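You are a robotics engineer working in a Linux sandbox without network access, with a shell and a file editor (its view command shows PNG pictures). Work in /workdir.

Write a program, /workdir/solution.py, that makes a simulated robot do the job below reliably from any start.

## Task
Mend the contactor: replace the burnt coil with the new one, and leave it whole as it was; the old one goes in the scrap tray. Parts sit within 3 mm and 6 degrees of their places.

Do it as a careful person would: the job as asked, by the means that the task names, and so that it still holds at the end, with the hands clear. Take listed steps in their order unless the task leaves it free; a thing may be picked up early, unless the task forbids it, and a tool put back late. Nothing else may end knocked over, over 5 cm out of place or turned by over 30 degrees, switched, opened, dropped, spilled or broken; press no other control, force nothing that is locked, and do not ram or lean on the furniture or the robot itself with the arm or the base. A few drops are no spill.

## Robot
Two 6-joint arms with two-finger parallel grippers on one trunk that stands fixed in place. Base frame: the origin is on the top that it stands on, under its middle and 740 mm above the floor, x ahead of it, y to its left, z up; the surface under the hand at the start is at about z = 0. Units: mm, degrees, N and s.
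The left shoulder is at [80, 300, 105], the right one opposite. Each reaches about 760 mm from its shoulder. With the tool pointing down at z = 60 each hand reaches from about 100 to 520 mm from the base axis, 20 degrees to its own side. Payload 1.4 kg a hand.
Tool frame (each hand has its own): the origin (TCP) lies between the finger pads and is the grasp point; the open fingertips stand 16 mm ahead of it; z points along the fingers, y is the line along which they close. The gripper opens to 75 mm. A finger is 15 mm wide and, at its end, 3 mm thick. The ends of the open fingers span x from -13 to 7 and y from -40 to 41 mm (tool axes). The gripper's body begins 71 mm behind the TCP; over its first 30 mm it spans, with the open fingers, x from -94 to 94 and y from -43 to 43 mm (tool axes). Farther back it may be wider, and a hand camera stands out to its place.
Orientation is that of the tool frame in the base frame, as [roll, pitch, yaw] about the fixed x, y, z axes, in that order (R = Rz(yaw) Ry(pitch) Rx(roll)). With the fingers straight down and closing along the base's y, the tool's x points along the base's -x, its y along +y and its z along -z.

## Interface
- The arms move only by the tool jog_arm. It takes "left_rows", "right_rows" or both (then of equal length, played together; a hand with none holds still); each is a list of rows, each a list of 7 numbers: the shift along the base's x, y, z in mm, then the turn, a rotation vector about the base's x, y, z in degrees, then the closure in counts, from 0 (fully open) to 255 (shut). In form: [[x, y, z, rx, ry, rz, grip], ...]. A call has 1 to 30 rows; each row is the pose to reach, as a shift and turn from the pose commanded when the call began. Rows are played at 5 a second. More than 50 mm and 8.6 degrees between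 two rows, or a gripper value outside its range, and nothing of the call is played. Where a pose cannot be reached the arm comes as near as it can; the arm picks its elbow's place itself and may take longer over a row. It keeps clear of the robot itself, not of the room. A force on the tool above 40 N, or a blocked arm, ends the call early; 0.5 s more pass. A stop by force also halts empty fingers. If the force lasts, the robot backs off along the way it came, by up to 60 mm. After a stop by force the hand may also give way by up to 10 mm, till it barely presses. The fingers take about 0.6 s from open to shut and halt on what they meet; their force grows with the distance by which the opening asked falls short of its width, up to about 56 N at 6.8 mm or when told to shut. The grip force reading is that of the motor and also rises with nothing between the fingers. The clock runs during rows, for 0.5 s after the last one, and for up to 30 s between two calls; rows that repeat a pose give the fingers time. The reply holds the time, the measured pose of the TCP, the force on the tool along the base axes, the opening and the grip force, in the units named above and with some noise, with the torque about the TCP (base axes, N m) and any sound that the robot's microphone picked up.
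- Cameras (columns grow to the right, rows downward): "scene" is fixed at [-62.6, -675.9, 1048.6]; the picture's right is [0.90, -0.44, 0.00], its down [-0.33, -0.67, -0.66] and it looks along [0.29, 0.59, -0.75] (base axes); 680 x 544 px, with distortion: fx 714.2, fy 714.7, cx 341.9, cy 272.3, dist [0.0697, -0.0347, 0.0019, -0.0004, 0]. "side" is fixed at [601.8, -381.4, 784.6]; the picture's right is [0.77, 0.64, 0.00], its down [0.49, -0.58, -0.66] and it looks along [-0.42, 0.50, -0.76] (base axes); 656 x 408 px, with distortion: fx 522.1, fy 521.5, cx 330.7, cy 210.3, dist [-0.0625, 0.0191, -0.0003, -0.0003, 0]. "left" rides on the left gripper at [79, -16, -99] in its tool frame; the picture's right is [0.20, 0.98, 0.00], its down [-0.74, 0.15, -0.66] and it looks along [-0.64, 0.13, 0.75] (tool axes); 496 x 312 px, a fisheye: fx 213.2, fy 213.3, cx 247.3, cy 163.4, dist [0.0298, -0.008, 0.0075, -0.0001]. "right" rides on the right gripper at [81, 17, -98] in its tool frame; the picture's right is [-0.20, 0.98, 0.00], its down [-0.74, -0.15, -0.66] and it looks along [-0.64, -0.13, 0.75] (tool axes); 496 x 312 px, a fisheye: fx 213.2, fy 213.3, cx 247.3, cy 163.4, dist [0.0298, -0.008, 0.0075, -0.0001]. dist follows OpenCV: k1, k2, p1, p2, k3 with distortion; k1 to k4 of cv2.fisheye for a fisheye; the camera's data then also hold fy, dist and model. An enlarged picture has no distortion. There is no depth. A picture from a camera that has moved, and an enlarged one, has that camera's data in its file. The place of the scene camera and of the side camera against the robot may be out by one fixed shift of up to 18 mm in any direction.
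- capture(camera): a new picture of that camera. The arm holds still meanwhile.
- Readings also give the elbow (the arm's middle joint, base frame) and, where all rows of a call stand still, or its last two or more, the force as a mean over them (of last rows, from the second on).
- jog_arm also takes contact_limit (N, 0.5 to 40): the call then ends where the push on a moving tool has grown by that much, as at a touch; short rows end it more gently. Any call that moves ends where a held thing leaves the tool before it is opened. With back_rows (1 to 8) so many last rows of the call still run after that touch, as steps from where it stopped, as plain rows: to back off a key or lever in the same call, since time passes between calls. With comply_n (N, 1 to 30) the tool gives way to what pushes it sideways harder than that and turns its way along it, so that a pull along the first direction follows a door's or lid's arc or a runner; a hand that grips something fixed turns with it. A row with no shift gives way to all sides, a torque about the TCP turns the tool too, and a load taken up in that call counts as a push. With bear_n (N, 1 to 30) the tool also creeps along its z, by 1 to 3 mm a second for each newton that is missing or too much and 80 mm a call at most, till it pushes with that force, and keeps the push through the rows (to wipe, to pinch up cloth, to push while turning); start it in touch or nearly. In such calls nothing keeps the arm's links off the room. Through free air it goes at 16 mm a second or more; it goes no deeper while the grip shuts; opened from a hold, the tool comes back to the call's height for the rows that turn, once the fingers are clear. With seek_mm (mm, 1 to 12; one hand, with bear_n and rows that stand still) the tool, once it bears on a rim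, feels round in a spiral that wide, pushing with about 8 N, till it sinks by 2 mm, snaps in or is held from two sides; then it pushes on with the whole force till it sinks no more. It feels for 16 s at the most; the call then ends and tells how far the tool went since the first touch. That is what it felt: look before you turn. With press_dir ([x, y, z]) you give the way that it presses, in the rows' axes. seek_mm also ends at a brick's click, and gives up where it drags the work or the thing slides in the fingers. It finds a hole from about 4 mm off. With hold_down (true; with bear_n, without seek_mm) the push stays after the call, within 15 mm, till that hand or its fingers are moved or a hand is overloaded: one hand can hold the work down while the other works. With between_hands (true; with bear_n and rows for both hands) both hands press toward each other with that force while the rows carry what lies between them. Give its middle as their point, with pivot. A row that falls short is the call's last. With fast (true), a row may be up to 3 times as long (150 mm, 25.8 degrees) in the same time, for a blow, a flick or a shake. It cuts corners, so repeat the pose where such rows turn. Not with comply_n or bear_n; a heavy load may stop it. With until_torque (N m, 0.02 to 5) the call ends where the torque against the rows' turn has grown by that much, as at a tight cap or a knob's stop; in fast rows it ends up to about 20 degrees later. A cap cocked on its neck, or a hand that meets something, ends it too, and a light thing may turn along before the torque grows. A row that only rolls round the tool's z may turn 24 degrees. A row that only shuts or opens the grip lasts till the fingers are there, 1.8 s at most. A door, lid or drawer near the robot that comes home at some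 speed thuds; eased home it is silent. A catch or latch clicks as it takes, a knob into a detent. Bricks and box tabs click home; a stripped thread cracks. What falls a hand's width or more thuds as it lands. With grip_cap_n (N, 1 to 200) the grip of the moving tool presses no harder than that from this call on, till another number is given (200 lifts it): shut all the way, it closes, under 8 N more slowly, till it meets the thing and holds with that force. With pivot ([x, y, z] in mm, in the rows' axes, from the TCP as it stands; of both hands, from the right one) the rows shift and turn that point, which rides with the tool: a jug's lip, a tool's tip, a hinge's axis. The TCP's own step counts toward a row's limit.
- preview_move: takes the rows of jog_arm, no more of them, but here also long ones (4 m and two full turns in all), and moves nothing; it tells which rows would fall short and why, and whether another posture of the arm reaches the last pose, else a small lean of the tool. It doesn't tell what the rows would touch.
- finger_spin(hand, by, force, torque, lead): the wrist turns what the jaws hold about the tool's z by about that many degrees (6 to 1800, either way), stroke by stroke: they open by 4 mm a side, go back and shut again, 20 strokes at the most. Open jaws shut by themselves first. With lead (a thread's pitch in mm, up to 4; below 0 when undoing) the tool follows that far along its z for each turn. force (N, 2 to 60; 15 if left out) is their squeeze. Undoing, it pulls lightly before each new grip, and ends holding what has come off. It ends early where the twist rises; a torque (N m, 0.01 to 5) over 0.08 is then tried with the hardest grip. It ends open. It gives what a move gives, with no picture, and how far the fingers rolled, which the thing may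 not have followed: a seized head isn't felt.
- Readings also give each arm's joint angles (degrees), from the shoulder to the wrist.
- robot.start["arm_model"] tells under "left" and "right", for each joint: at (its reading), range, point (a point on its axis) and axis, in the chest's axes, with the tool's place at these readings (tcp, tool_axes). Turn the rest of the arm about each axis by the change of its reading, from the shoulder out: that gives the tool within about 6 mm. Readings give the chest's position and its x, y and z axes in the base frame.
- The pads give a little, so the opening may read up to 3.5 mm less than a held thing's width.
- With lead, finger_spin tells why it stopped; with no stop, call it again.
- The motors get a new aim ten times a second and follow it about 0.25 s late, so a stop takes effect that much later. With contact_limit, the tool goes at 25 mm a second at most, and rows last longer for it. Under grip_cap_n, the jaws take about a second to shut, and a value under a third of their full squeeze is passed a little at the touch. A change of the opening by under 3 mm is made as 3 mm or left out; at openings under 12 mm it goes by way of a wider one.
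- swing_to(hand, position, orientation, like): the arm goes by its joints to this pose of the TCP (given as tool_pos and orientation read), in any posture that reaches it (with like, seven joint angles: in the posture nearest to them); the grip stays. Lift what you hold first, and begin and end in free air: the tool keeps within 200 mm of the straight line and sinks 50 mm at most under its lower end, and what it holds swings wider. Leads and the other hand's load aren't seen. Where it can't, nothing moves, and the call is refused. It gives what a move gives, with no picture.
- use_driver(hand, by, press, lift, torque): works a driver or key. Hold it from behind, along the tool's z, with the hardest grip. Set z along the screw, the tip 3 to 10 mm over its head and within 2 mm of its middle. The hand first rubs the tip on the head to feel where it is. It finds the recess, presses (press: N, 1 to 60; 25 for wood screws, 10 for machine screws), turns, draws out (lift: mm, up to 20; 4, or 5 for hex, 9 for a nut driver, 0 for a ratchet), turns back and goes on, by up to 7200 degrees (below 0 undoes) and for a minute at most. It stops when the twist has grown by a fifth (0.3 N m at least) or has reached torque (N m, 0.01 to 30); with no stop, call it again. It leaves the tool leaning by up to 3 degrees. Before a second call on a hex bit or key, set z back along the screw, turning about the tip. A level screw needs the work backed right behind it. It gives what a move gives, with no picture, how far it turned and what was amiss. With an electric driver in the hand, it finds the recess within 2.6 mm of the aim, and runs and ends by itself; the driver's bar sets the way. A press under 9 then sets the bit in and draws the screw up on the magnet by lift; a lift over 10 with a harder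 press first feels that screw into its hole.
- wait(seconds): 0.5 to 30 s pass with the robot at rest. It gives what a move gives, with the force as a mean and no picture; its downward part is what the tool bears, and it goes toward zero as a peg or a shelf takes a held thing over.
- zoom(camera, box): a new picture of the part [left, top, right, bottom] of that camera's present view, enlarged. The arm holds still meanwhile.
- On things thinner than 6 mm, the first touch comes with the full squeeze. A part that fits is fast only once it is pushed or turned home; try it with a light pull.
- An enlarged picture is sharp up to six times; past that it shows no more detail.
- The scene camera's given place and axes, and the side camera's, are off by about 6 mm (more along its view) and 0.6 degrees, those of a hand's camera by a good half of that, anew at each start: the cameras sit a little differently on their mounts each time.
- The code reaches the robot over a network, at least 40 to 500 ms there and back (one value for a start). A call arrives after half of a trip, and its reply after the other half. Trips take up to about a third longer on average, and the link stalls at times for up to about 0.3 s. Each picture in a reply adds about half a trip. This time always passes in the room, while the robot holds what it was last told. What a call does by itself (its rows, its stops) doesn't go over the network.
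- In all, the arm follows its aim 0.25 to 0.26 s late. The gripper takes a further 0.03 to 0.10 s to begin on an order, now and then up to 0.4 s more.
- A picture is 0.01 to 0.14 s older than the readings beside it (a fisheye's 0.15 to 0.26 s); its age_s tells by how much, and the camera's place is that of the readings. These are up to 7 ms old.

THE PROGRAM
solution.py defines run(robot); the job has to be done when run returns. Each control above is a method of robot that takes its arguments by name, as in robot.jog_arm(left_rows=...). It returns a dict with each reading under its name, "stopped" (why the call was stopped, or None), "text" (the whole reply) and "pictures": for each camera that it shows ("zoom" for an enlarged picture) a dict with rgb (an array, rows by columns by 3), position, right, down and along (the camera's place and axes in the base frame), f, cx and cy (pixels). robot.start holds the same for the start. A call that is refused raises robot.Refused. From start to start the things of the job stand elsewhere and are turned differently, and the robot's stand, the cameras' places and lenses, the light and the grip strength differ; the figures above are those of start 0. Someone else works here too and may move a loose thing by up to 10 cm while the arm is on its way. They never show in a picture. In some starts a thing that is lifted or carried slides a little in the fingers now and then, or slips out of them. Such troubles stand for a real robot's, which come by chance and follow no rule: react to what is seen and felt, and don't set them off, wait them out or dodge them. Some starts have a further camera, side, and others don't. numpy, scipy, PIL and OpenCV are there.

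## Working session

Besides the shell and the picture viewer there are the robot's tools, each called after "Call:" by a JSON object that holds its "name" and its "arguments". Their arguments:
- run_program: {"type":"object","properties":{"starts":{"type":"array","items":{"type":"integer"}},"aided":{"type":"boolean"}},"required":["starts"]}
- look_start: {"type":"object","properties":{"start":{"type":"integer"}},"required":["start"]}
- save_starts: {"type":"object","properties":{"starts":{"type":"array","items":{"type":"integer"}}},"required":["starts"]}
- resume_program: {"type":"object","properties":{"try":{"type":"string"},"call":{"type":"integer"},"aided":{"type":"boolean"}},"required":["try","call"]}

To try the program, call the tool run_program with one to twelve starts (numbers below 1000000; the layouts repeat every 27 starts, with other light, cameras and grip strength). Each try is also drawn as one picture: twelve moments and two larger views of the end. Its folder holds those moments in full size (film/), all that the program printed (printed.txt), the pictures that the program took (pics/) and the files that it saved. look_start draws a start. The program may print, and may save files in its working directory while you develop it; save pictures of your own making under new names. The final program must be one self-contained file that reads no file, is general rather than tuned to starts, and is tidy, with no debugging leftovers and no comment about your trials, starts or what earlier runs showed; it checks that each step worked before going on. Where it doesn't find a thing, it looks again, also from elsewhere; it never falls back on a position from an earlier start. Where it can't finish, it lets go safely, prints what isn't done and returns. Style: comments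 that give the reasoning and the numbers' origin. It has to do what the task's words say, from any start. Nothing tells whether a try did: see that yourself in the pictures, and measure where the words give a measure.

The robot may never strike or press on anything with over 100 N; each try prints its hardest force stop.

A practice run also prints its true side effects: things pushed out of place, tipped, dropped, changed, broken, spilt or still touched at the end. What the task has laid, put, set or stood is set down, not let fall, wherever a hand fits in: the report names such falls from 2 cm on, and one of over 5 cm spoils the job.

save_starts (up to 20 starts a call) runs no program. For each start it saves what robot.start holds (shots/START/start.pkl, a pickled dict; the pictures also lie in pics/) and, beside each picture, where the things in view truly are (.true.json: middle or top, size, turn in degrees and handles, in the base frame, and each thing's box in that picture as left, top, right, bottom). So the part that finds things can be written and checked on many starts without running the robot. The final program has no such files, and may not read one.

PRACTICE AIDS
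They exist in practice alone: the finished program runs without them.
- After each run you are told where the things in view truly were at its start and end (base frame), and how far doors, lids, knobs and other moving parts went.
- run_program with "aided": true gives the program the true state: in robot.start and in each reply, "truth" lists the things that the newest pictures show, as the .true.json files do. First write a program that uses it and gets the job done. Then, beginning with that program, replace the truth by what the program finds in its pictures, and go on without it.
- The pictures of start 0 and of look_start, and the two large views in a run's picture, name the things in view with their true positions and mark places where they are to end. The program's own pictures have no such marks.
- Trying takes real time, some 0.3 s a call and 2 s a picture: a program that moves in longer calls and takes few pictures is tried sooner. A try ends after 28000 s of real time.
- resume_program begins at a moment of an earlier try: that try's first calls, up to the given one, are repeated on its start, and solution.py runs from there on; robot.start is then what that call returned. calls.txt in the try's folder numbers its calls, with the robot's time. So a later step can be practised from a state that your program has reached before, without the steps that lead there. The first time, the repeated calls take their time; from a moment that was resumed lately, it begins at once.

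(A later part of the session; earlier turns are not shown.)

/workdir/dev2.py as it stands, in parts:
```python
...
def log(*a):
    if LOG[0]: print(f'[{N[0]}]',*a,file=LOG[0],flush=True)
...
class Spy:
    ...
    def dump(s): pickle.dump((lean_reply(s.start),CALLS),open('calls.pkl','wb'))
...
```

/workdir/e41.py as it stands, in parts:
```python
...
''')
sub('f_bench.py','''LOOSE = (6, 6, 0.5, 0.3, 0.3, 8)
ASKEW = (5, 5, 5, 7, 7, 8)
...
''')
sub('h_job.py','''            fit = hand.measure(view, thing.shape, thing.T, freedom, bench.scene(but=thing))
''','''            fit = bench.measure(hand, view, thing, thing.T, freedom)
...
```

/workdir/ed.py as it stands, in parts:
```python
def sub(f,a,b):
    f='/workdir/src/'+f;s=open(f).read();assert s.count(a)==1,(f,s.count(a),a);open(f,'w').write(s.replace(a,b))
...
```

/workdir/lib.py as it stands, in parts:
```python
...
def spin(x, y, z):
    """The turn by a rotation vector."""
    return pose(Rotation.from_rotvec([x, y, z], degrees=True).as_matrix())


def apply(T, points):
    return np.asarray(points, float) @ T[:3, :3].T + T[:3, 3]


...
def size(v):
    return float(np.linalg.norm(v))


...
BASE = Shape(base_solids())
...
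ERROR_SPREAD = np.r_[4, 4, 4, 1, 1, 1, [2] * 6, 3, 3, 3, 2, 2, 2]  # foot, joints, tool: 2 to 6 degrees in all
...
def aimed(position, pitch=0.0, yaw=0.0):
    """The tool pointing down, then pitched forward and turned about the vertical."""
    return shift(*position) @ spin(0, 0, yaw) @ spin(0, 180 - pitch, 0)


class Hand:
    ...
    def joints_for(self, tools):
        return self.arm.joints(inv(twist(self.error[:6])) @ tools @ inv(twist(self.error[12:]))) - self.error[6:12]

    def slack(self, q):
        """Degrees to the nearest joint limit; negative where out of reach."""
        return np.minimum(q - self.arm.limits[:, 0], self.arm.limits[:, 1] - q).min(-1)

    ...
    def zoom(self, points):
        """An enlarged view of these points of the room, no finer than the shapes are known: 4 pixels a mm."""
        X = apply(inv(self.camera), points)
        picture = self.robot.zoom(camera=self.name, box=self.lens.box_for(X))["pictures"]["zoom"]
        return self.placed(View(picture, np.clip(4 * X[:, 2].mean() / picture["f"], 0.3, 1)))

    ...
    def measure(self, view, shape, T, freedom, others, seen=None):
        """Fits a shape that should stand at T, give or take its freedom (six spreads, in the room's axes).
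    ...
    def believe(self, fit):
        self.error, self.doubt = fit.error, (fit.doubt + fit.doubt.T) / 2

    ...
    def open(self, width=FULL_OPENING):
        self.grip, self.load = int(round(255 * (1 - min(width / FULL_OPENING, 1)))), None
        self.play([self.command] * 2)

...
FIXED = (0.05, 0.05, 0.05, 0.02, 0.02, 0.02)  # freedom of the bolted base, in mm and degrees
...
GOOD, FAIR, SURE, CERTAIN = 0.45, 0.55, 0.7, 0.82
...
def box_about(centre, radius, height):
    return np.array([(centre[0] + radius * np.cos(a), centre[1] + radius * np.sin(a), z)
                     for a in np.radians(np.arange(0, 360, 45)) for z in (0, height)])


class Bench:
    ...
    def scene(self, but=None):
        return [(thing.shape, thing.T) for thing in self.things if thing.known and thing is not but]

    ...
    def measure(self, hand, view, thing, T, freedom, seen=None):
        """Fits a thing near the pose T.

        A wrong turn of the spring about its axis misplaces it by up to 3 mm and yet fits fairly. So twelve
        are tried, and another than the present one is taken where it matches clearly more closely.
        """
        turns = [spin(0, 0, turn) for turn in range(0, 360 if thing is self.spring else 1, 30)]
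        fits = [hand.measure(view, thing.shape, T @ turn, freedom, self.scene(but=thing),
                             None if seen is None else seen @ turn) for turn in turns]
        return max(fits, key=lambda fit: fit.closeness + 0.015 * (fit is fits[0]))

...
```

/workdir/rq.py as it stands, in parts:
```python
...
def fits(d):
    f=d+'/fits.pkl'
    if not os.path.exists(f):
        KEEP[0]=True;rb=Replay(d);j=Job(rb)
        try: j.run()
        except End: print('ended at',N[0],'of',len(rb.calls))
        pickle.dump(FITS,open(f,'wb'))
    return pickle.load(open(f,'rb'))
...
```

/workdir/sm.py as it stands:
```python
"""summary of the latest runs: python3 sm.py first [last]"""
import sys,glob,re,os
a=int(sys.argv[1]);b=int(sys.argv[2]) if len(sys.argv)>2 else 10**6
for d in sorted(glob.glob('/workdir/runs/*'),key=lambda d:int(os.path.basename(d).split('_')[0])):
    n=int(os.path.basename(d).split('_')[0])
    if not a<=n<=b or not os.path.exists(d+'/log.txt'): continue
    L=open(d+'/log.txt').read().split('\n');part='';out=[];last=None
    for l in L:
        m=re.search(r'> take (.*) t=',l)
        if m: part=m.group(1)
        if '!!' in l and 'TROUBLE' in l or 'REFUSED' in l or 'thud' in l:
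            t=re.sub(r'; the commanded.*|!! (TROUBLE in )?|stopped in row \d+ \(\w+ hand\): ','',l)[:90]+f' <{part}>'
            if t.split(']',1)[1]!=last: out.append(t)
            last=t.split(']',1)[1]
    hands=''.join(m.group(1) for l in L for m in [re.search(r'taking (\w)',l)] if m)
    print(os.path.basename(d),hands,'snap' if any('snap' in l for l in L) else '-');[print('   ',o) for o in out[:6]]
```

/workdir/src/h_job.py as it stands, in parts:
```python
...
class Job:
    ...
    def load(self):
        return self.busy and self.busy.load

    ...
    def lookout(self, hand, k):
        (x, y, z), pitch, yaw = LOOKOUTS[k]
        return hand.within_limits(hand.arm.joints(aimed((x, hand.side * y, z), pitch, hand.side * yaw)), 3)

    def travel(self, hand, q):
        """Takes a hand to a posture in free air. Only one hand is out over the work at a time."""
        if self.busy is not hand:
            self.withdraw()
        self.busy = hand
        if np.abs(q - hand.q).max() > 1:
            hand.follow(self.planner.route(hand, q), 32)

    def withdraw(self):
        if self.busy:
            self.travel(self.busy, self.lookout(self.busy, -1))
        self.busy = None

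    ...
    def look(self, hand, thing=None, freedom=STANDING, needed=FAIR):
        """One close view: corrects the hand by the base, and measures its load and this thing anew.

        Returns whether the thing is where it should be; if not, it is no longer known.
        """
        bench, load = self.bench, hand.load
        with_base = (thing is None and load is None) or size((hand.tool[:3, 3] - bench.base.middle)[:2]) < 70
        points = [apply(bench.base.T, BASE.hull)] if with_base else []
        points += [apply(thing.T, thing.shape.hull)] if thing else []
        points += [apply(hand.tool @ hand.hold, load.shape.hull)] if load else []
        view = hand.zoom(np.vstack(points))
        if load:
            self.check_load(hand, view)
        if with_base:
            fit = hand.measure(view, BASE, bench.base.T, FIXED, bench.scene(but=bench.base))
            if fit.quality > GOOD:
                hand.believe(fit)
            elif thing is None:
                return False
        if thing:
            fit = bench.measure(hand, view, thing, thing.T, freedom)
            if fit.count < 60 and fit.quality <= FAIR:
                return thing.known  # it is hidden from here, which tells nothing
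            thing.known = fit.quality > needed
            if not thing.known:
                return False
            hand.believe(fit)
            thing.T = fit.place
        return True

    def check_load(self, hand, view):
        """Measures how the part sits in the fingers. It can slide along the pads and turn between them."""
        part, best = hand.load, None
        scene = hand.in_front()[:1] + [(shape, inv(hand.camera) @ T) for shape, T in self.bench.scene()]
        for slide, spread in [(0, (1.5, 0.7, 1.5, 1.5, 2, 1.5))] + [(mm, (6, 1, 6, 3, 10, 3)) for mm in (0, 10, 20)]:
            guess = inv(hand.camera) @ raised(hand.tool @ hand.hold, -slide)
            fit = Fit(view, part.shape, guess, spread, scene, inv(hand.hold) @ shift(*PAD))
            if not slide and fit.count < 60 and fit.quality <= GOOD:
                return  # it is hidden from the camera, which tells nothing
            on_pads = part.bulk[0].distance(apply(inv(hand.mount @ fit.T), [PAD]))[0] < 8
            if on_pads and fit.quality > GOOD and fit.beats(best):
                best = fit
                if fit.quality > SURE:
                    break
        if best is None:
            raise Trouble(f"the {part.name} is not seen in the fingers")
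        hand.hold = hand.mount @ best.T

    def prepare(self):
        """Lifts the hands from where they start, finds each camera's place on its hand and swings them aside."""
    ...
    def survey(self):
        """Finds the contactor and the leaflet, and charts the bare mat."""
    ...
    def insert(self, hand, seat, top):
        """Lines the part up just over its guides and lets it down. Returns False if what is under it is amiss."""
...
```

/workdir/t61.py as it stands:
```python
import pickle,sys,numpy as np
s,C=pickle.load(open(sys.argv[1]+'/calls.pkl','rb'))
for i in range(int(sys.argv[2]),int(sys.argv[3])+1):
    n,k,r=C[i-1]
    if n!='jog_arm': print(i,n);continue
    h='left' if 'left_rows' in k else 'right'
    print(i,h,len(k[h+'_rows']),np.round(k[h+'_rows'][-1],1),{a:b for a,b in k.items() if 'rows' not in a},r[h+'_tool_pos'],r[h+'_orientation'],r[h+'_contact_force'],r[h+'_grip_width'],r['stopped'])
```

```bash
cd /workdir && cat > e42.py <<'E'
from ed import *
sub('h_job.py','''        if with_base:
            fit = hand.measure(view, BASE, bench.base.T, FIXED, bench.scene(but=bench.base))
            if fit.quality > GOOD:
                hand.believe(fit)
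            elif thing is None:
                return False
''','''        if with_base and not self.take_bearings(hand, view) and thing is None:
            return False
''')
sub('h_job.py','''    def check_load(self, hand, view):
''','''    def take_bearings(self, hand, view):
        """Corrects the hand by the base. Returns whether that was found.

        It is bolted down, so if it does not show at its place, the hand is farther off than it knew.
        Then all that was learned about its errors is doubted again, and a wider view is searched.
        """
        base, learned = self.bench.base, (hand.error, hand.doubt)
        fit = self.bench.measure(hand, view, base, base.T, FIXED)
        if fit.quality <= GOOD:
            hand.doubt = hand.doubt + np.diag(ERROR_SPREAD ** 2.0)
            view = hand.zoom(box_about(base.middle, 170, 60))
            hand.believe(self.bench.measure(hand, view, base, base.T, FIXED))
            fit = self.bench.measure(hand, view, base, base.T, FIXED)  # now with the right edges hidden
            if fit.quality <= SURE:
                hand.error, hand.doubt = learned
                return False
        hand.believe(fit)
        return True

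    def check_load(self, hand, view):
''')
E
python3 e42.py && python3 build.py && cat > solution.py <<'E'
import sys;sys.path.insert(0,'/workdir')
from dev2 import *
def run(robot):
    spy=Spy(robot);j=Job(spy);rng=np.random.default_rng(1)
    try:
        j.prepare();j.survey();b=j.bench
        for hand in j.hands:
            spots=[j.lookout(hand,k) for k in (0,1,2)]+[hand.joints_for(b.base.T@aimed((0,0,165),20,-30*hand.side))]
            for q in spots:
                if hand.slack(q)<2: continue
                j.travel(hand,q);j.look(hand)
                good=hand.error,hand.doubt;P=apply(inv(hand.camera),b.base.middle)
                for t in range(5):
                    hand.error=good[0]+0.9*ERROR_SPREAD*rng.normal(size=18)*(np.arange(18)>5)
                    off=size(apply(inv(hand.camera),b.base.middle)-P)
                    ok=j.look(hand)
                    print(hand.name,'off %.0f'%off,ok,'left %.1f'%size(apply(inv(hand.camera),b.base.middle)-P))
                    hand.error,hand.doubt=good
        j.withdraw()
    except End: print('CUT by the dev watchdog')
    finally: spy.dump();log('real',time.time()-spy.t0,'cpu',time.process_time())
E
python3 - <<'E'
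import json,glob
for n in (0,3,14,7,12):
    f=glob.glob(f'/workdir/shots/{n}/**/*scene*.true.json',recursive=True)
    if f:
        d=json.load(open(f[0]));d=d if isinstance(d,list) else d.get('things',d)
        print(n,[ (t['name'],t.get('middle') or t.get('top')) for t in d if 'cover' in t['name']] if isinstance(d,list) else list(d)[:5])
E
```

```text
0 [('contactor cover', None)]
3 [('contactor cover', None)]
14 [('contactor cover', None)]
7 [('contactor cover', None)]
12 [('contactor cover', None)]
```

Call:
{"name": "run_program", "arguments": {"starts": [68]}}

```text
start 68: the program ran to its end; ended at 175 s after 126 calls; force stops 0; side effects: none; picture: runs/033_start68/film.png
truly, at the start (base frame, mm): new coil middle [324.0, 183.0, 16.0], turned -94.0 degrees; contactor cover middle [350.0, 30.0, 69.0], turned -90.0 degrees; scrap tray top [279.0, -242.0, 3.0], turned -80.0 degrees; scrap tray middle [279.0, -242.0, 18.0], turned -80.0 degrees; leaflet middle [584.0, 129.0, 133.0], turned -104.0 degrees; green coil middle [200.0, -430.0, 25.0], turned 9.0 degrees
truly, at the end (base frame, mm): new coil middle [324.0, 183.0, 16.0], turned -94.0 degrees; contactor cover middle [350.0, 30.0, 69.0], turned -90.0 degrees; scrap tray top [279.0, -242.0, 3.0], turned -80.0 degrees; green coil middle [200.0, -430.0, 25.0], turned 9.0 degrees; scrap tray middle [279.0, -242.0, 18.0], turned -80.0 degrees
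left off 8 True left 3.4
left off 36 True left 9.6
left off 9 True left 4.6
left off 18 True left 0.3
left off 30 True left 1.7
left off 27 True left 0.8
left off 22 True left 0.4
left off 22 True left 0.5
left off 38 True left 0.5
left off 11 True left 1.1
left off 21 True left 3.3
left off 13 True left 11.5
left off 27 True left 3.6
left off 28 True left 3.6
left off 26 True left 4.4
left off 21 True left 3.7
left off 18 True left 6.9
left off 20 True left 4.1
left off 11 True left 6.1
left off 23 True left 6.9
right off 29 True left 1.3
right off 29 True left 1.0
right off 23 True left 0.4
right off 28 True left 1.3
right off 65 True left 6.7
right off 46 True left 3.9
right off 36 True left 2.8
right off 18 True left 3.4
right off 6 True left 3.6
right off 49 True left 5.1
right off 16 True left 3.4
right off 38 True left 6.1
right off 58 False left 58.0
right off 63 False left 63.1
right off 59 False left 58.6
right off 6 True left 1.5
right off 42 False left 42.1
right off 14 True left 0.8
right off 25 True left 1.4
right off 47 True left 0.9
```

```bash
cd /workdir && ls runs/*/fits.pkl; cat > t64.py <<'E'
from rq import *
for d,upto in (('031_start27',999),('031_start35',270),('032_start61',330),('032_start68',320)):
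  for f in fits('runs/'+d):
    if f['name']=='SPRING' and f['call']<upto and f['q']>.6 and np.ndim(f['spread'])==2:
        G=[Fit(f['view'],lib.SPRING,f['guess']@spin(0,0,a),f['spread'],f['others'],spin(0,0,-a)@f['about']) for a in range(0,360,30)]
        c=np.array([g.closeness for g in G]);k=c.argmax()
        print(d[-7:],f['call'],'f %d n %d'%(f['view'].f,G[0].count),'best',k*30,'by %.3f'%(c[k]-c[0]),'q %.2f %.2f'%(G[0].quality,G[k].quality),(c*100).round().astype(int),'moves %.1f'%size(G[k].T[:3,3]-G[0].T[:3,3]))
E
python3 t64.py
```

```text
runs/011_start1/fits.pkl
runs/026_start12/fits.pkl
runs/026_start13/fits.pkl
runs/026_start19/fits.pkl
runs/029_start0/fits.pkl
runs/029_start12/fits.pkl
runs/029_start2/fits.pkl
runs/029_start3/fits.pkl
runs/029_start4/fits.pkl
runs/031_start27/fits.pkl
runs/031_start35/fits.pkl
runs/032_start61/fits.pkl
runs/032_start68/fits.pkl
start27 207 f 504 n 546 best 0 by 0.000 q 0.75 0.75 [56 51 46 42 42 41 41 40 43 47 51 55] moves 0.0
start27 210 f 431 n 571 best 0 by 0.000 q 0.74 0.74 [51 48 44 41 41 41 38 39 39 39 43 48] moves 0.0
start27 214 f 427 n 572 best 0 by 0.000 q 0.72 0.72 [50 47 44 40 38 40 39 39 38 39 44 48] moves 0.0
start27 234 f 619 n 549 best 0 by 0.000 q 0.89 0.89 [55 52 48 44 45 43 40 38 39 41 44 49] moves 0.0
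start27 309 f 616 n 570 best 0 by 0.000 q 0.88 0.88 [53 52 48 45 43 43 40 38 38 42 45 50] moves 0.0
start27 312 f 552 n 600 best 0 by 0.000 q 0.93 0.93 [58 57 51 48 47 46 44 40 40 44 48 53] moves 0.0
start27 316 f 545 n 602 best 0 by 0.000 q 0.91 0.91 [57 56 50 46 47 44 43 40 41 44 48 52] moves 0.0
start27 338 f 500 n 506 best 0 by 0.000 q 0.96 0.96 [60 57 53 51 50 48 46 46 52 55 57 57] moves 0.0
start35 112 f 490 n 537 best 0 by 0.000 q 0.79 0.79 [55 50 44 42 42 42 42 42 44 46 51 55] moves 0.0
start35 115 f 432 n 576 best 0 by 0.000 q 0.74 0.74 [51 48 44 40 39 37 39 40 38 41 47 49] moves 0.0
start35 117 f 427 n 570 best 0 by 0.000 q 0.73 0.73 [49 46 42 39 37 37 37 38 37 39 46 46] moves 0.0
start35 137 f 598 n 559 best 0 by 0.000 q 0.88 0.88 [57 55 51 47 47 46 43 39 42 43 47 53] moves 0.0
start35 206 f 626 n 539 best 30 by 0.016 q 0.83 0.84 [51 53 51 48 45 42 39 37 35 36 41 46] moves 0.3
start35 209 f 552 n 589 best 0 by 0.000 q 0.88 0.88 [54 54 51 48 46 43 41 34 37 38 44 50] moves 0.0
start35 213 f 541 n 589 best 0 by 0.000 q 0.88 0.88 [55 55 53 51 49 45 43 37 39 40 46 52] moves 0.0
start35 236 f 629 n 509 best 30 by 0.008 q 0.82 0.81 [49 50 48 45 40 38 38 32 37 36 40 45] moves 0.1
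start35 239 f 638 n 449 best 0 by 0.000 q 0.85 0.85 [54 53 51 46 44 42 35 36 37 40 43 48] moves 0.0
start35 242 f 553 n 543 best 30 by 0.010 q 0.83 0.84 [51 51 46 45 40 40 40 37 38 40 44 49] moves 0.3
start35 245 f 548 n 544 best 0 by 0.000 q 0.83 0.83 [52 51 46 44 40 39 38 38 38 40 44 49] moves 0.0
start61 120 f 496 n 537 best 0 by 0.000 q 0.72 0.72 [55 51 45 42 38 41 42 40 44 48 52 54] moves 0.0
start61 123 f 435 n 568 best 0 by 0.000 q 0.72 0.72 [52 50 45 41 39 41 41 42 40 45 47 51] moves 0.0
start61 126 f 425 n 569 best 0 by 0.000 q 0.70 0.70 [50 47 44 41 37 39 39 39 37 39 45 48] moves 0.0
start61 149 f 624 n 570 best 0 by 0.000 q 0.88 0.88 [55 54 49 47 48 45 42 40 42 48 49 53] moves 0.0
start61 234 f 622 n 572 best 0 by 0.000 q 0.89 0.89 [55 55 51 46 46 46 43 41 43 46 48 53] moves 0.0
start61 237 f 558 n 596 best 0 by 0.000 q 0.93 0.93 [59 56 49 48 47 46 43 41 42 44 50 54] moves 0.0
start61 242 f 557 n 599 best 0 by 0.000 q 0.93 0.93 [59 57 50 47 47 46 43 40 41 44 49 54] moves 0.0
start61 244 f 551 n 604 best 0 by 0.000 q 0.93 0.93 [59 58 50 49 47 45 44 42 41 45 50 54] moves 0.0
start61 266 f 496 n 522 best 0 by 0.000 q 0.97 0.97 [58 54 52 51 50 47 45 49 50 53 54 56] moves 0.0
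start61 324 f 423 n 146 best 90 by 0.050 q 0.76 0.81 [44 38 35 49 41 45 42 40 42 42 44 40] moves 0.6
start68 130 f 456 n 546 best 0 by 0.000 q 0.86 0.86 [60 57 52 47 43 45 44 45 46 51 56 59] moves 0.0
start68 133 f 400 n 571 best 0 by 0.000 q 0.84 0.84 [57 56 51 49 46 45 45 44 42 45 48 53] moves 0.0
start68 154 f 598 n 583 best 0 by 0.000 q 0.88 0.88 [53 53 48 44 43 42 40 38 41 42 45 48] moves 0.0
start68 252 f 980 n 449 best 300 by 0.040 q 0.73 0.78 [41 39 37 32 33 34 34 35 39 42 45 44] moves 0.4
start68 252 f 980 n 469 best 120 by 0.117 q 0.61 0.76 [33 37 40 44 45 43 41 38 37 33 34 34] moves 0.9
start68 253 f 1207 n 445 best 210 by 0.016 q 0.57 0.60 [32 26 28 29 26 33 32 33 32 26 28 25] moves 5.4
start68 253 f 1207 n 455 best 240 by 0.049 q 0.43 0.49 [21 21 23 21 25 26 26 26 26 24 22 21] moves 10.3
start68 256 f 637 n 463 best 240 by 0.069 q 0.19 0.33 [10 10  8  9 10 13 10 14 17 13 12 11] moves 5.8
start68 259 f 574 n 551 best 330 by 0.010 q 0.90 0.90 [53 46 44 44 38 36 34 29 39 30 37 54] moves 0.3
start68 264 f 569 n 591 best 330 by 0.019 q 0.88 0.90 [53 48 50 48 41 40 41 41 41 45 52 55] moves 0.5
start68 267 f 573 n 605 best 330 by 0.024 q 0.89 0.91 [52 46 48 47 42 39 40 40 40 45 51 54] moves 0.5
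start68 298 f 642 n 569 best 0 by 0.000 q 0.88 0.88 [53 50 46 42 36 35 34 33 36 39 45 50] moves 0.0
start68 301 f 633 n 563 best 330 by 0.007 q 0.78 0.78 [49 43 40 41 38 38 32 33 40 42 46 50] moves 0.2
start68 304 f 574 n 598 best 330 by 0.022 q 0.93 0.95 [57 52 48 47 45 43 43 46 47 46 53 59] moves 0.2
start68 309 f 572 n 598 best 330 by 0.019 q 0.94 0.94 [57 51 48 47 45 44 44 46 47 47 54 59] moves 0.2
start68 311 f 572 n 598 best 330 by 0.012 q 0.94 0.94 [58 52 49 47 46 45 45 47 48 47 54 59] moves 0.3
```

```bash
cd /workdir && cat > e43.py <<'E'
from ed import *
sub('f_bench.py','''        A wrong turn of the spring about its axis misplaces it by up to 3 mm and yet fits fairly. So twelve
        are tried, and another than the present one is taken where it matches clearly more closely.
''','''        A wrong turn of the spring about its axis misplaces it by up to 3 mm and yet fits fairly. So twelve
        are tried, and the present one has a start of eight edge points, which is about the scatter.
''')
sub('f_bench.py','''fit.closeness + 0.015 * (fit is fits[0]))''','''fit.closeness + 8 / (fit.count + 1) * (fit is fits[0]))''')
E
python3 e43.py && python3 build.py && cp lib.py v/lib34.py && cat > solution.py <<'E'
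import sys;sys.path.insert(0,'/workdir')
from dev2 import *
_put=Job.put
def put(self,hand,place):
    part=hand.load;_put(self,hand,place)
    if part is self.bench.spring and not hand.load and part.known and not getattr(self,'flipped',0):
        self.flipped=1;part.T=part.T@spin(0,0,150);log('TEST flipped belief')
Job.put=put
def run(robot):
    spy=Spy(robot)
    try: Job(spy).run()
    except End: print('CUT by the dev watchdog')
    finally: spy.dump();log('real',time.time()-spy.t0,'cpu',time.process_time())
E
```

```text
(no output)
```

Call:
{"name": "run_program", "arguments": {"starts": [61,68,14,62,63,64,65,67,69,70]}}

```text
start 61: the program ran to its end; ended at 618 s after 351 calls; force stops 0; side effects: none; picture: runs/034_start61/film.png
truly, at the start (base frame, mm): new coil middle [330.0, 143.0, 16.0], turned -21.0 degrees; contactor cover middle [350.0, 30.0, 69.0], turned -90.0 degrees; scrap tray top [377.0, -206.0, 3.0], turned -105.0 degrees; scrap tray middle [377.0, -206.0, 18.0], turned -105.0 degrees; green coil middle [200.0, -430.0, 25.0], turned 9.0 degrees; leaflet middle [598.0, 86.0, 133.0], turned -94.0 degrees
truly, at the end (base frame, mm): new coil middle [351.0, 31.0, 36.0], turned -90.0 degrees; return spring middle [351.0, 30.0, 58.0], turned -89.0 degrees; contactor cover middle [350.0, 30.0, 69.0], turned -90.0 degrees; burnt coil middle [377.0, -206.0, 20.0], turned -58.0 degrees; scrap tray top [377.0, -206.0, 3.0], turned -105.0 degrees; green coil middle [200.0, -430.0, 25.0], turned 9.0 degrees; scrap tray middle [377.0, -206.0, 18.0], turned -105.0 degrees
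The contactor is mended, and the burnt coil is in the scrap tray.

start 68: the program ran to its end; ended at 657 s after 364 calls; force stops 0; side effects: none; picture: runs/034_start68/film.png
truly, at the start (base frame, mm): new coil middle [324.0, 183.0, 16.0], turned -94.0 degrees; contactor cover middle [350.0, 30.0, 69.0], turned -90.0 degrees; scrap tray top [279.0, -242.0, 3.0], turned -80.0 degrees; scrap tray middle [279.0, -242.0, 18.0], turned -80.0 degrees; leaflet middle [584.0, 129.0, 133.0], turned -104.0 degrees; green coil middle [200.0, -430.0, 25.0], turned 9.0 degrees
truly, at the end (base frame, mm): new coil middle [351.0, 31.0, 36.0], turned -90.0 degrees; contact carrier middle [350.0, 30.0, 79.0], turned -90.0 degrees; contactor cover middle [350.0, 30.0, 69.0], turned -90.0 degrees; burnt coil middle [279.0, -242.0, 20.0], turned -151.0 degrees; scrap tray top [279.0, -242.0, 3.0], turned -80.0 degrees; green coil middle [200.0, -430.0, 25.0], turned 9.0 degrees; scrap tray middle [279.0, -242.0, 18.0], turned -80.0 degrees
The contactor is mended, and the burnt coil is in the scrap tray.

start 14: the program ran to its end; ended at 681 s after 370 calls; force stops 0; side effects: none; picture: runs/034_start14/film.png
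truly, at the start (base frame, mm): new coil middle [324.0, 183.0, 16.0], turned -94.0 degrees; contactor cover middle [350.0, 30.0, 69.0], turned -90.0 degrees; scrap tray top [279.0, -242.0, 3.0], turned -80.0 degrees; scrap tray middle [279.0, -242.0, 18.0], turned -80.0 degrees; leaflet middle [584.0, 129.0, 133.0], turned -104.0 degrees; green coil middle [200.0, -430.0, 25.0], turned 9.0 degrees
truly, at the end (base frame, mm): new coil middle [351.0, 31.0, 36.0], turned -90.0 degrees; return spring middle [351.0, 31.0, 58.0], turned -87.0 degrees; contact carrier middle [349.0, 31.0, 79.0], turned -90.0 degrees; contactor cover middle [350.0, 30.0, 69.0], turned -90.0 degrees; burnt coil middle [280.0, -242.0, 20.0], turned -151.0 degrees; scrap tray top [279.0, -242.0, 3.0], turned -80.0 degrees; green coil middle [200.0, -430.0, 25.0], turned 9.0 degrees; scrap tray middle [279.0, -242.0, 18.0], turned -80.0 degrees
The contactor is mended, and the burnt coil is in the scrap tray.

start 62: the program ran to its end; ended at 591 s after 346 calls; force stops 0; side effects: none; picture: runs/034_start62/film.png
truly, at the start (base frame, mm): new coil middle [215.0, 145.0, 16.0], turned 87.0 degrees; contactor cover middle [250.0, 30.0, 69.0], turned -90.0 degrees; scrap tray top [346.0, -267.0, 3.0], turned -77.0 degrees; scrap tray middle [346.0, -267.0, 18.0], turned -77.0 degrees; leaflet middle [486.0, 91.0, 133.0], turned -86.0 degrees; green coil middle [100.0, -430.0, 25.0], turned 9.0 degrees
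truly, at the end (base frame, mm): new coil middle [251.0, 29.0, 36.0], turned 90.0 degrees; return spring middle [251.0, 30.0, 58.0], turned -119.0 degrees; contactor cover middle [250.0, 30.0, 69.0], turned -90.0 degrees; burnt coil middle [345.0, -267.0, 20.0], turned -92.0 degrees; scrap tray top [346.0, -267.0, 3.0], turned -77.0 degrees; green coil middle [100.0, -430.0, 25.0], turned 9.0 degrees; scrap tray middle [346.0, -267.0, 18.0], turned -77.0 degrees
The contactor is mended, and the burnt coil is in the scrap tray.

start 63: the program ran to its end; ended at 608 s after 373 calls; force stops 0; side effects: none; picture: runs/034_start63/film.png
truly, at the start (base frame, mm): new coil middle [206.0, 229.0, 16.0], turned 37.0 degrees; contactor cover middle [250.0, -20.0, 69.0], turned -90.0 degrees; scrap tray top [304.0, -253.0, 3.0], turned -83.0 degrees; scrap tray middle [304.0, -253.0, 18.0], turned -83.0 degrees; leaflet middle [516.0, 13.0, 133.0], turned -87.0 degrees; green coil middle [100.0, -480.0, 25.0], turned 9.0 degrees
truly, at the end (base frame, mm): new coil middle [249.0, -21.0, 36.0], turned 90.0 degrees; return spring middle [249.0, -21.0, 58.0], turned -76.0 degrees; contactor cover middle [250.0, -20.0, 69.0], turned -90.0 degrees; burnt coil middle [302.0, -253.0, 20.0], turned -92.0 degrees; scrap tray top [304.0, -253.0, 3.0], turned -83.0 degrees; green coil middle [100.0, -480.0, 25.0], turned 9.0 degrees; scrap tray middle [304.0, -253.0, 18.0], turned -83.0 degrees
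The contactor is mended, and the burnt coil is in the scrap tray.

start 64: the program ran to its end; ended at 659 s after 367 calls; force stops 0; side effects: none; picture: runs/034_start64/film.png
truly, at the start (base frame, mm): new coil middle [200.0, 164.0, 16.0], turned 39.0 degrees; contactor cover middle [350.0, 130.0, 69.0], turned -90.0 degrees; scrap tray top [312.0, -106.0, 3.0], turned -123.0 degrees; green coil middle [200.0, -330.0, 25.0], turned 9.0 degrees; scrap tray middle [312.0, -106.0, 18.0], turned -123.0 degrees; leaflet middle [598.0, 149.0, 133.0], turned -84.0 degrees
truly, at the end (base frame, mm): new coil middle [351.0, 129.0, 36.0], turned -90.0 degrees; return spring middle [350.0, 130.0, 58.0], turned -162.0 degrees; contactor cover middle [350.0, 130.0, 69.0], turned -90.0 degrees; burnt coil middle [312.0, -102.0, 20.0], turned -151.0 degrees; scrap tray top [312.0, -106.0, 3.0], turned -123.0 degrees; green coil middle [200.0, -330.0, 25.0], turned 9.0 degrees; scrap tray middle [312.0, -106.0, 18.0], turned -123.0 degrees
The contactor is mended, and the burnt coil is in the scrap tray.

start 65: the program ran to its end; ended at 574 s after 336 calls; force stops 0; side effects: none; picture: runs/034_start65/film.png
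truly, at the start (base frame, mm): new coil middle [270.0, 220.0, 16.0], turned 146.0 degrees; contactor cover middle [300.0, -20.0, 69.0], turned -90.0 degrees; scrap tray top [358.0, -297.0, 3.0], turned -118.0 degrees; scrap tray middle [358.0, -297.0, 18.0], turned -118.0 degrees; leaflet middle [563.0, 49.0, 133.0], turned -95.0 degrees; green coil middle [150.0, -480.0, 25.0], turned 9.0 degrees
truly, at the end (base frame, mm): new coil middle [301.0, -19.0, 36.0], turned 90.0 degrees; return spring middle [300.0, -19.0, 58.0], turned -88.0 degrees; contact carrier middle [300.0, -20.0, 79.0], turned -90.0 degrees; contactor cover middle [300.0, -20.0, 69.0], turned -90.0 degrees; burnt coil middle [355.0, -297.0, 20.0], turned -90.0 degrees; scrap tray top [358.0, -297.0, 3.0], turned -118.0 degrees; green coil middle [150.0, -480.0, 25.0], turned 9.0 degrees; scrap tray middle [358.0, -297.0, 18.0], turned -118.0 degrees
The contactor is mended, and the burnt coil is in the scrap tray.

start 67: the program ran to its end; ended at 629 s after 374 calls; force stops 0; side effects: none; picture: runs/034_start67/film.png
truly, at the start (base frame, mm): new coil middle [437.0, 80.0, 16.0], turned 6.0 degrees; contactor cover middle [350.0, 80.0, 69.0], turned -90.0 degrees; scrap tray top [298.0, -142.0, 3.0], turned -67.0 degrees; scrap tray middle [298.0, -142.0, 18.0], turned -67.0 degrees; green coil middle [200.0, -380.0, 25.0], turned 9.0 degrees; leaflet middle [615.0, 168.0, 133.0], turned -91.0 degrees
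truly, at the end (base frame, mm): new coil middle [351.0, 79.0, 36.0], turned -90.0 degrees; contactor cover middle [350.0, 80.0, 69.0], turned -90.0 degrees; burnt coil middle [299.0, -141.0, 20.0], turned -149.0 degrees; scrap tray top [298.0, -142.0, 3.0], turned -67.0 degrees; green coil middle [200.0, -380.0, 25.0], turned 9.0 degrees; scrap tray middle [298.0, -142.0, 18.0], turned -67.0 degrees
The contactor is mended, and the burnt coil is in the scrap tray.

start 69: the program ran to its end; ended at 706 s after 357 calls; force stops 0; side effects: none; picture: runs/034_start69/film.png
truly, at the start (base frame, mm): new coil middle [273.0, 35.0, 16.0], turned 122.0 degrees; contactor cover middle [350.0, -70.0, 69.0], turned -90.0 degrees; scrap tray top [317.0, -212.0, 3.0], turned -88.0 degrees; scrap tray middle [317.0, -212.0, 18.0], turned -88.0 degrees; leaflet middle [589.0, -162.0, 133.0], turned -86.0 degrees; green coil middle [200.0, -530.0, 25.0], turned 9.0 degrees
truly, at the end (base frame, mm): new coil middle [351.0, -69.0, 36.0], turned 90.0 degrees; contactor cover middle [350.0, -70.0, 69.0], turned -89.0 degrees; burnt coil middle [315.0, -212.0, 20.0], turned -59.0 degrees; scrap tray top [317.0, -212.0, 3.0], turned -88.0 degrees; green coil middle [200.0, -530.0, 25.0], turned 9.0 degrees; scrap tray middle [317.0, -212.0, 18.0], turned -88.0 degrees
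The contactor is mended, and the burnt coil is in the scrap tray.

start 70: the program ran to its end; ended at 733 s after 447 calls; force stops 0; side effects: none; picture: runs/034_start70/film.png
truly, at the start (base frame, mm): new coil middle [357.0, 138.0, 16.0], turned -105.0 degrees; contactor cover middle [350.0, -20.0, 69.0], turned -90.0 degrees; scrap tray top [464.0, -321.0, 3.0], turned -126.0 degrees; scrap tray middle [464.0, -321.0, 18.0], turned -126.0 degrees; leaflet middle [540.0, 108.0, 133.0], turned -85.0 degrees; green coil middle [200.0, -480.0, 25.0], turned 9.0 degrees
truly, at the end (base frame, mm): new coil middle [351.0, -19.0, 36.0], turned -90.0 degrees; contactor cover middle [350.0, -20.0, 69.0], turned -90.0 degrees; burnt coil middle [465.0, -321.0, 20.0], turned -89.0 degrees; scrap tray top [464.0, -321.0, 3.0], turned -126.0 degrees; green coil middle [200.0, -480.0, 25.0], turned 9.0 degrees; scrap tray middle [464.0, -321.0, 18.0], turned -126.0 degrees
The contactor is mended, and the burnt coil is in the scrap tray.
```

```bash
cd /workdir && python3 sm.py 034 | cut -c1-220; for s in 62 63 64 70; do echo $s; grep -E "in seat spring|leaving seat \[.* 48\.|TEST" runs/034_start$s/log.txt | cut -c1-150 | awk '{k=$0;sub(/^\[[0-9]*\]/,"",k)} !s[k]++'; done; grep -c "fit BASE q=0.[0-4]" runs/034_*/log.txt
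```

```text
034_start61 lllrrlll snap
034_start62 lllrrllll snap
034_start63 lrrrllllrl snap
034_start65 lrrrrrrl snap
034_start64 llllrllll snap
034_start68 llrlllrll snap
034_start70 rrrrlrrrrr snap
034_start69 rrrrrrrr snap
034_start14 llllllrll snap
034_start67 lllllrllll snap
62
[112]   in seat spring True [0. 0. 0. 0. 0. 0.]
[145] TEST flipped belief
[234]   leaving seat [255.  33.  48.   0.   0.   3.] q=[50. 18. 96. 64. 89. 27.] hold=[ -4.1   2.1  23.7  -1.6  -3.8 -27.9]
[254]   in seat spring True [ 1.4 -1.2  0.1 -0.2 -0.3  0. ]
63
[106]   in seat spring True [0. 0. 0. 0. 0. 0.]
[135] TEST flipped belief
[260]   leaving seat [243. -20.  48.   0.   0.   2.] q=[ 65.  27.  81.  68.  89. -41.] hold=[   1.2    4.9   22.9    1.3   -0.2 -107.6]
[277]   in seat spring True [-1.4 -1.5 -0.2 -0.1 -0.5 -0. ]
64
[112]   in seat spring True [ 0. -0.  0.  0.  0. -0.]
[142] TEST flipped belief
[253]   leaving seat [351. 131.  48.   0.   0. -74.] q=[ 29.  11. 105.  52.  78. -41.] hold=[ -4.8  -1.   20.4   0.9 -14.7   3.4]
[269]   in seat spring True [ 1.2  0.7 -0.1  0.6  0.3  0. ]
70
[115]   in seat spring True [ 0.  0.  0.  0.  0. -0.]
[145] TEST flipped belief
[190]   leaving seat [353. -21.  20.   0.   0. 179.] q=[ 48.  34.  79.  57. 100.  46.] hold=[  5.1  -0.1  23.4  23.4   0.4 178.3]
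[227]   leaving seat [353. -21.  48.   0.   0.  -1.] q=[45. 25. 86. 54. 90. -1.] hold=[ -3.2  -3.3  21.7   5.8 -13.8  46.4]
[261]   in seat spring False [15.2  7.8  3.  -2.7  3.   0. ]
[274]   leaving seat [353. -21.  48.   0.   0.  -1.] q=[45. 24. 87. 54. 95. 17.] hold=[ -5.3  -2.7  23.4   3.8 -14.2  28.3]
[292]   in seat spring False [11.3  6.9  3.1 -1.2  1.3 -0. ]
[314]   leaving seat [353. -21.  48.   0.   0.  -1.] q=[43. 28. 80. 63. 97. 47.] hold=[-4.4 -0.1 23.9  0.8 -9.2 -2.9]
[333]   in seat spring True [ 1.2  0.9  0.1 -0.4  0.1 -0. ]
runs/034_start14/log.txt:0
runs/034_start61/log.txt:0
runs/034_start62/log.txt:0
runs/034_start63/log.txt:0
runs/034_start64/log.txt:0
runs/034_start65/log.txt:0
runs/034_start67/log.txt:0
runs/034_start68/log.txt:0
runs/034_start69/log.txt:0
runs/034_start70/log.txt:0
```

```bash
cd /workdir && awk -F'[][]' '$2>=232 && $2<=333' runs/034_start70/log.txt | grep -v -E "fit SPRING|fit BASE|route|in seat new|lacking" | cut -c1-150 | grep -v "^\[\(26[2-9]\|27[0-6]\|29[3-9]\|30[0-9]\|31[0-8]\)\]" | head -70; python3 t61.py runs/034_start70 245 254 | sed 's/\[[^]]*\] {}//' ;  python3 t61.py runs/034_start70 284 290 | sed 's/\[[^]]*\] {}//'
```

```text
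[232]     gap 2.54 15.74
[233]   straight r to [350.6 -23.1  77.2] short [-1.3 -2.2 -1.6 -0.3  0.4 -0.2] F [-0.1  0.1 -0.1] w 29.0
[235]   nudge z 77.2 short [-0.4 -0.3 -0.3 -0.2  0.7 -0.6] F [1.9 2.  0.8] fr [-0.8 -1.1  0.8 -0.1]
[236]     gap 1.57 1.47
[240]   nudge z 76.6 short [ 1.   0.4  2.7  0.   0.2 -0.5] F [3.4 2.9 1.6] fr [-0.8 -1.4  0.8 -0.5]
[241]     gap 0.66 -2.74
[242]   nudge z 76.6 short [ 0.4  0.7 -1.3 -0.4  0.4 -0.4] F [-0.5  0.1  0. ] fr [-0.7 -1.4  0.8 -0.5]
[243]     gap 0.61 1.98
[244]   nudge z 76.5 short [ 0.8  0.5 -1.4 -0.4  0.5 -0.5] F [-1.1 -3.2 -0.9] fr [-0.7 -1.4  1.1 -0.5]
[245]     gap 0.55 1.94
[248]   nudge z 76.5 short [-0.5 -0.  -0.5 -0.5  0.1 -0.1] F [-2.2 -2.6 -0.8] fr [-0.7 -1.4  1.1 -0.5]
[249]     gap 1.76 1.14
[252]   nudge z 76.5 short [-0.3 -0.4  1.1  0.1  0.1 -0.1] F [0.8 1.7 0.2] fr [-1.  -1.4  0.9 -0.5]
[253]     gap 1.04 -1.01
[255]   lower 3.0 held=False z 50.5 F [-3.9 -4.  -2.6]
[256]   bear [ 2.1  2.2 -1. ] z 72.9 lean 9.2 F [-2.  -1.7 -0.8] M [-0.05, 0.02, -0.02]
[260]   rise to 101.9 got 109.0 slack 31.1
[261]   in seat spring False [15.2  7.8  3.  -2.7  3.   0. ]
[261] > take spring seat t=456.3
[261]   taking right q=[46. 32. 75. 62. 97. 17.] grasp=[ -5.   0.  22.   0. -15.   0.] w=30 (30, 30, 50)
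[277]     fit NEW_COIL q=0.92 n=478 f=471 d=[-0.9 -1.3  0.2 -0.2  0.2  0. ]
[277] > tip_in right  t=484.1
[277] > steer right spring    t=484.1
[278]     gap 5.01 19.29
[279]   straight r to [348.5 -22.7  79.4] short [ 0.9 -1.2 -0.4  0.1 -0.  -0.2] F [2.9 3.  0.7] w 29.0
[283]   nudge z 79.4 short [ 0.4  0.5  0.1  0.2 -0.3 -0.5] F [ 0.4 -0.3 -0.7] fr [-0.8 -0.9  0.9 -0.2]
[284]     gap 0.76 0.80
[286]   lower 3.0 held=False z 54.8 F [-4.  -3.1 -2.1]
[287]   bear [ 2.7  1.4 -1. ] z 83.1 lean 6.8 F [-3.2 -2.7 -1.3] M [0.02, 0.01, 0.0]
[291]   rise to 99.6 got 99.9 slack 25.5
[292]   in seat spring False [11.3  6.9  3.1 -1.2  1.3 -0. ]
[292] > take spring seat t=505.3
[292]   taking right q=[43. 34. 71. 68. 98. 44.] grasp=[ -5.   0.  22.   0. -10.   0.] w=30 (30, 30, 50)
[319]   straight r to [349.8 -20.4  79.5] short [-0.4  0.7  2.4  0.3 -0.3  0.2] F [ 1.6  1.4 -0.2] w 29.2
[321]   nudge z 79.5 short [-0.3 -0.2 -0.8 -0.5  0.3  0.3] F [-0.8 -1.1 -0.8] fr [-0.7 -1.1  1.  -0.5]
[322]     gap 1.39 1.22
[323]   nudge z 79.5 short [ 0.2  0.3  0.8  0.2  0.1 -0.6] F [-2.7 -3.8 -2.1] fr [-0.7 -1.1  1.  -0.5]
[324]     gap 0.78 -0.99
[327]   lower 3.0 held=False z 49.9 F [-3.1 -2.7 -1.4]
[328]   bear [ 3.  -0.2 -1. ] z 74.1 lean 8.1 F [-3.5 -1.6 -0.9] M [0.03, -0.02, -0.02]
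[332]   rise to 97.8 got 96.5 slack 16.6
[333]   in seat spring True [ 1.2  0.9  0.1 -0.4  0.1 -0. ]
[333] > take carrier seat t=572.1
[333]   taking right q=[ 75.  21.  98.  44.  86. -14.] grasp=[ -5.   0.  36.   0. -15.   0.] w=40 (45, 15, 60)
245 zoom
246 right 4  [346.9, -17.5, 78.2] [-179.2, 7.3, -133.8] [-0.2, 0.5, 0.5] 29.0 None
247 right 4  [348.2, -17.5, 78.0] [-179.3, 7.4, -134.1] [-1.6, -1.3, -1.8] 29.0 None
248 right 4  [348.0, -16.5, 78.7] [-179.6, 7.5, -134.2] [-2.2, -2.6, -0.8] 29.0 None
249 zoom
250 right 4  [349.2, -17.8, 74.5] [-179.1, 6.9, -134.2] [-1.4, -1.2, -1.0] 29.0 None
251 right 5  [349.3, -16.7, 76.5] [-179.2, 7.3, -134.6] [1.1, 1.3, 0.4] 29.0 None
252 right 4  [349.0, -17.1, 77.0] [-179.2, 7.2, -134.2] [0.8, 1.7, 0.2] 29.0 None
253 zoom
254 right 2  [349.2, -17.2, 73.8] [-179.2, 6.5, -134.2] [-3.0, -3.2, -1.3] 29.0 None
284 zoom
285 right 2  [346.4, -18.5, 77.9] [-178.9, 6.5, -152.2] [-1.3, -1.2, 0.1] 29.0 None
286 right 1  [347.1, -18.3, 80.2] [-178.9, 6.5, -152.3] [-4.0, -3.1, -2.1] 29.0 None
287 right 2  [357.4, -11.2, 84.7] [-179.4, 9.2, -152.6] [-3.2, -2.7, -1.3] 29.0 None
288 right 15  [359.0, -11.3, 76.4] [-179.5, 15.9, -152.9] [-0.5, -0.9, 0.8] 29.0 None
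289 right 1  [358.3, -10.7, 76.7] [-179.6, 15.8, -152.9] [3.5, 2.6, 1.6] 29.0 None
290 right 2  [356.5, -7.6, 76.9] [179.6, 15.8, -152.8] [-1.1, -0.3, 0.3] 49.0 None
```

```bash
cd /workdir && grep -h -B1 -A0 "bear \[.*-1\. *\]" runs/03[0-4]_*/log.txt | grep -v "^--" | paste - - | sed 's/\[[0-9]*\] *//g; s/F \[[^]]*\]//g; s/M \[.*//' | awk '{print}' | sed 's/  */ /g' | cut -c1-90 | awk '{printf "%s\n",$0}' | sed 's/lower 3.0 held=//; s/bear \[[^]]*\]//' | paste - - - 
```

```text
False z 49.9 	 z 75.8 lean 9.1 	False z 49.7 	 z 72.7 lean 8.7 	False z 51.1 	 z 73.8 lean 8.7 
False z 52.1 	 z 74.9 lean 8.5 	False z 52.0 	 z 73.7 lean 8.3 	False z 50.5 	 z 72.3 lean 8.9 
False z 50.2 	 z 74.2 lean 8.6 	False z 50.8 	 z 73.7 lean 8.9 	False z 49.7 	 z 74.1 lean 8.9 
False z 50.4 	 z 77.3 lean 7.5 	False z 49.9 	 z 73.3 lean 9.6 	False z 50.7 	 z 72.8 lean 9.1 
False z 50.7 	 z 70.9 lean 9.0 	False z 50.5 	 z 74.4 lean 8.6 	False z 49.9 	 z 71.9 lean 8.7 
False z 50.3 	 z 70.6 lean 9.1 	False z 52.7 	 z 73.5 lean 8.6 	False z 51.0 	 z 72.9 lean 8.4 
False z 50.9 	 z 75.0 lean 8.0 	False z 49.8 	 z 74.2 lean 8.1 	False z 50.2 	 z 73.2 lean 8.9 
False z 51.7 	 z 73.1 lean 8.2 	False z 50.9 	 z 73.6 lean 8.4 	False z 50.5 	 z 73.4 lean 9.2 
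False z 49.7 	 z 71.8 lean 8.4 	False z 51.4 	 z 75.3 lean 9.2 	False z 51.8 	 z 72.4 lean 8.4 
False z 49.9 	 z 76.7 lean 8.2 	False z 50.2 	 z 74.2 lean 8.2 	False z 52.0 	 z 78.3 lean 8.3 
True z 55.0 	 z 79.3 lean 8.5 	False z 51.1 	 z 78.4 lean 7.8 	False z 51.9 	 z 75.5 lean 7.1 
False z 51.5 	 z 72.7 lean 6.8 	False z 50.6 	 z 74.5 lean 7.8 	False z 51.9 	 z 75.0 lean 7.9 
False z 50.9 	 z 74.4 lean 7.9 	False z 52.0 	 z 70.0 lean 8.4 	False z 52.0 	 z 74.3 lean 8.5 
False z 48.6 	 z 71.1 lean 7.8 	False z 51.9 	 z 77.2 lean 6.4 	False z 48.2 	 z 72.5 lean 8.0 
False z 50.3 	 z 72.6 lean 8.7 	False z 50.8 	 z 74.9 lean 8.3 	False z 51.6 	 z 73.2 lean 8.3 
False z 50.1 	 z 73.1 lean 8.8 	False z 50.6 	 z 70.9 lean 8.5 	False z 51.4 	 z 73.5 lean 8.7 
straight l to [431.7 75.4 30.1] short [ 2.2 -0.8 3.6 -0.3 -0.5 0.1] w 37.4		False z 50.7 	 z 73.9 lean 8.3 	False z 51.7 	 z 74.5 lean 8.3 
False z 50.1 	 z 72.3 lean 7.4 	False z 50.5 	 z 72.9 lean 9.2 	False z 54.8 	 z 83.1 lean 6.8 
False z 49.9 	 z 74.1 lean 8.1 		
```

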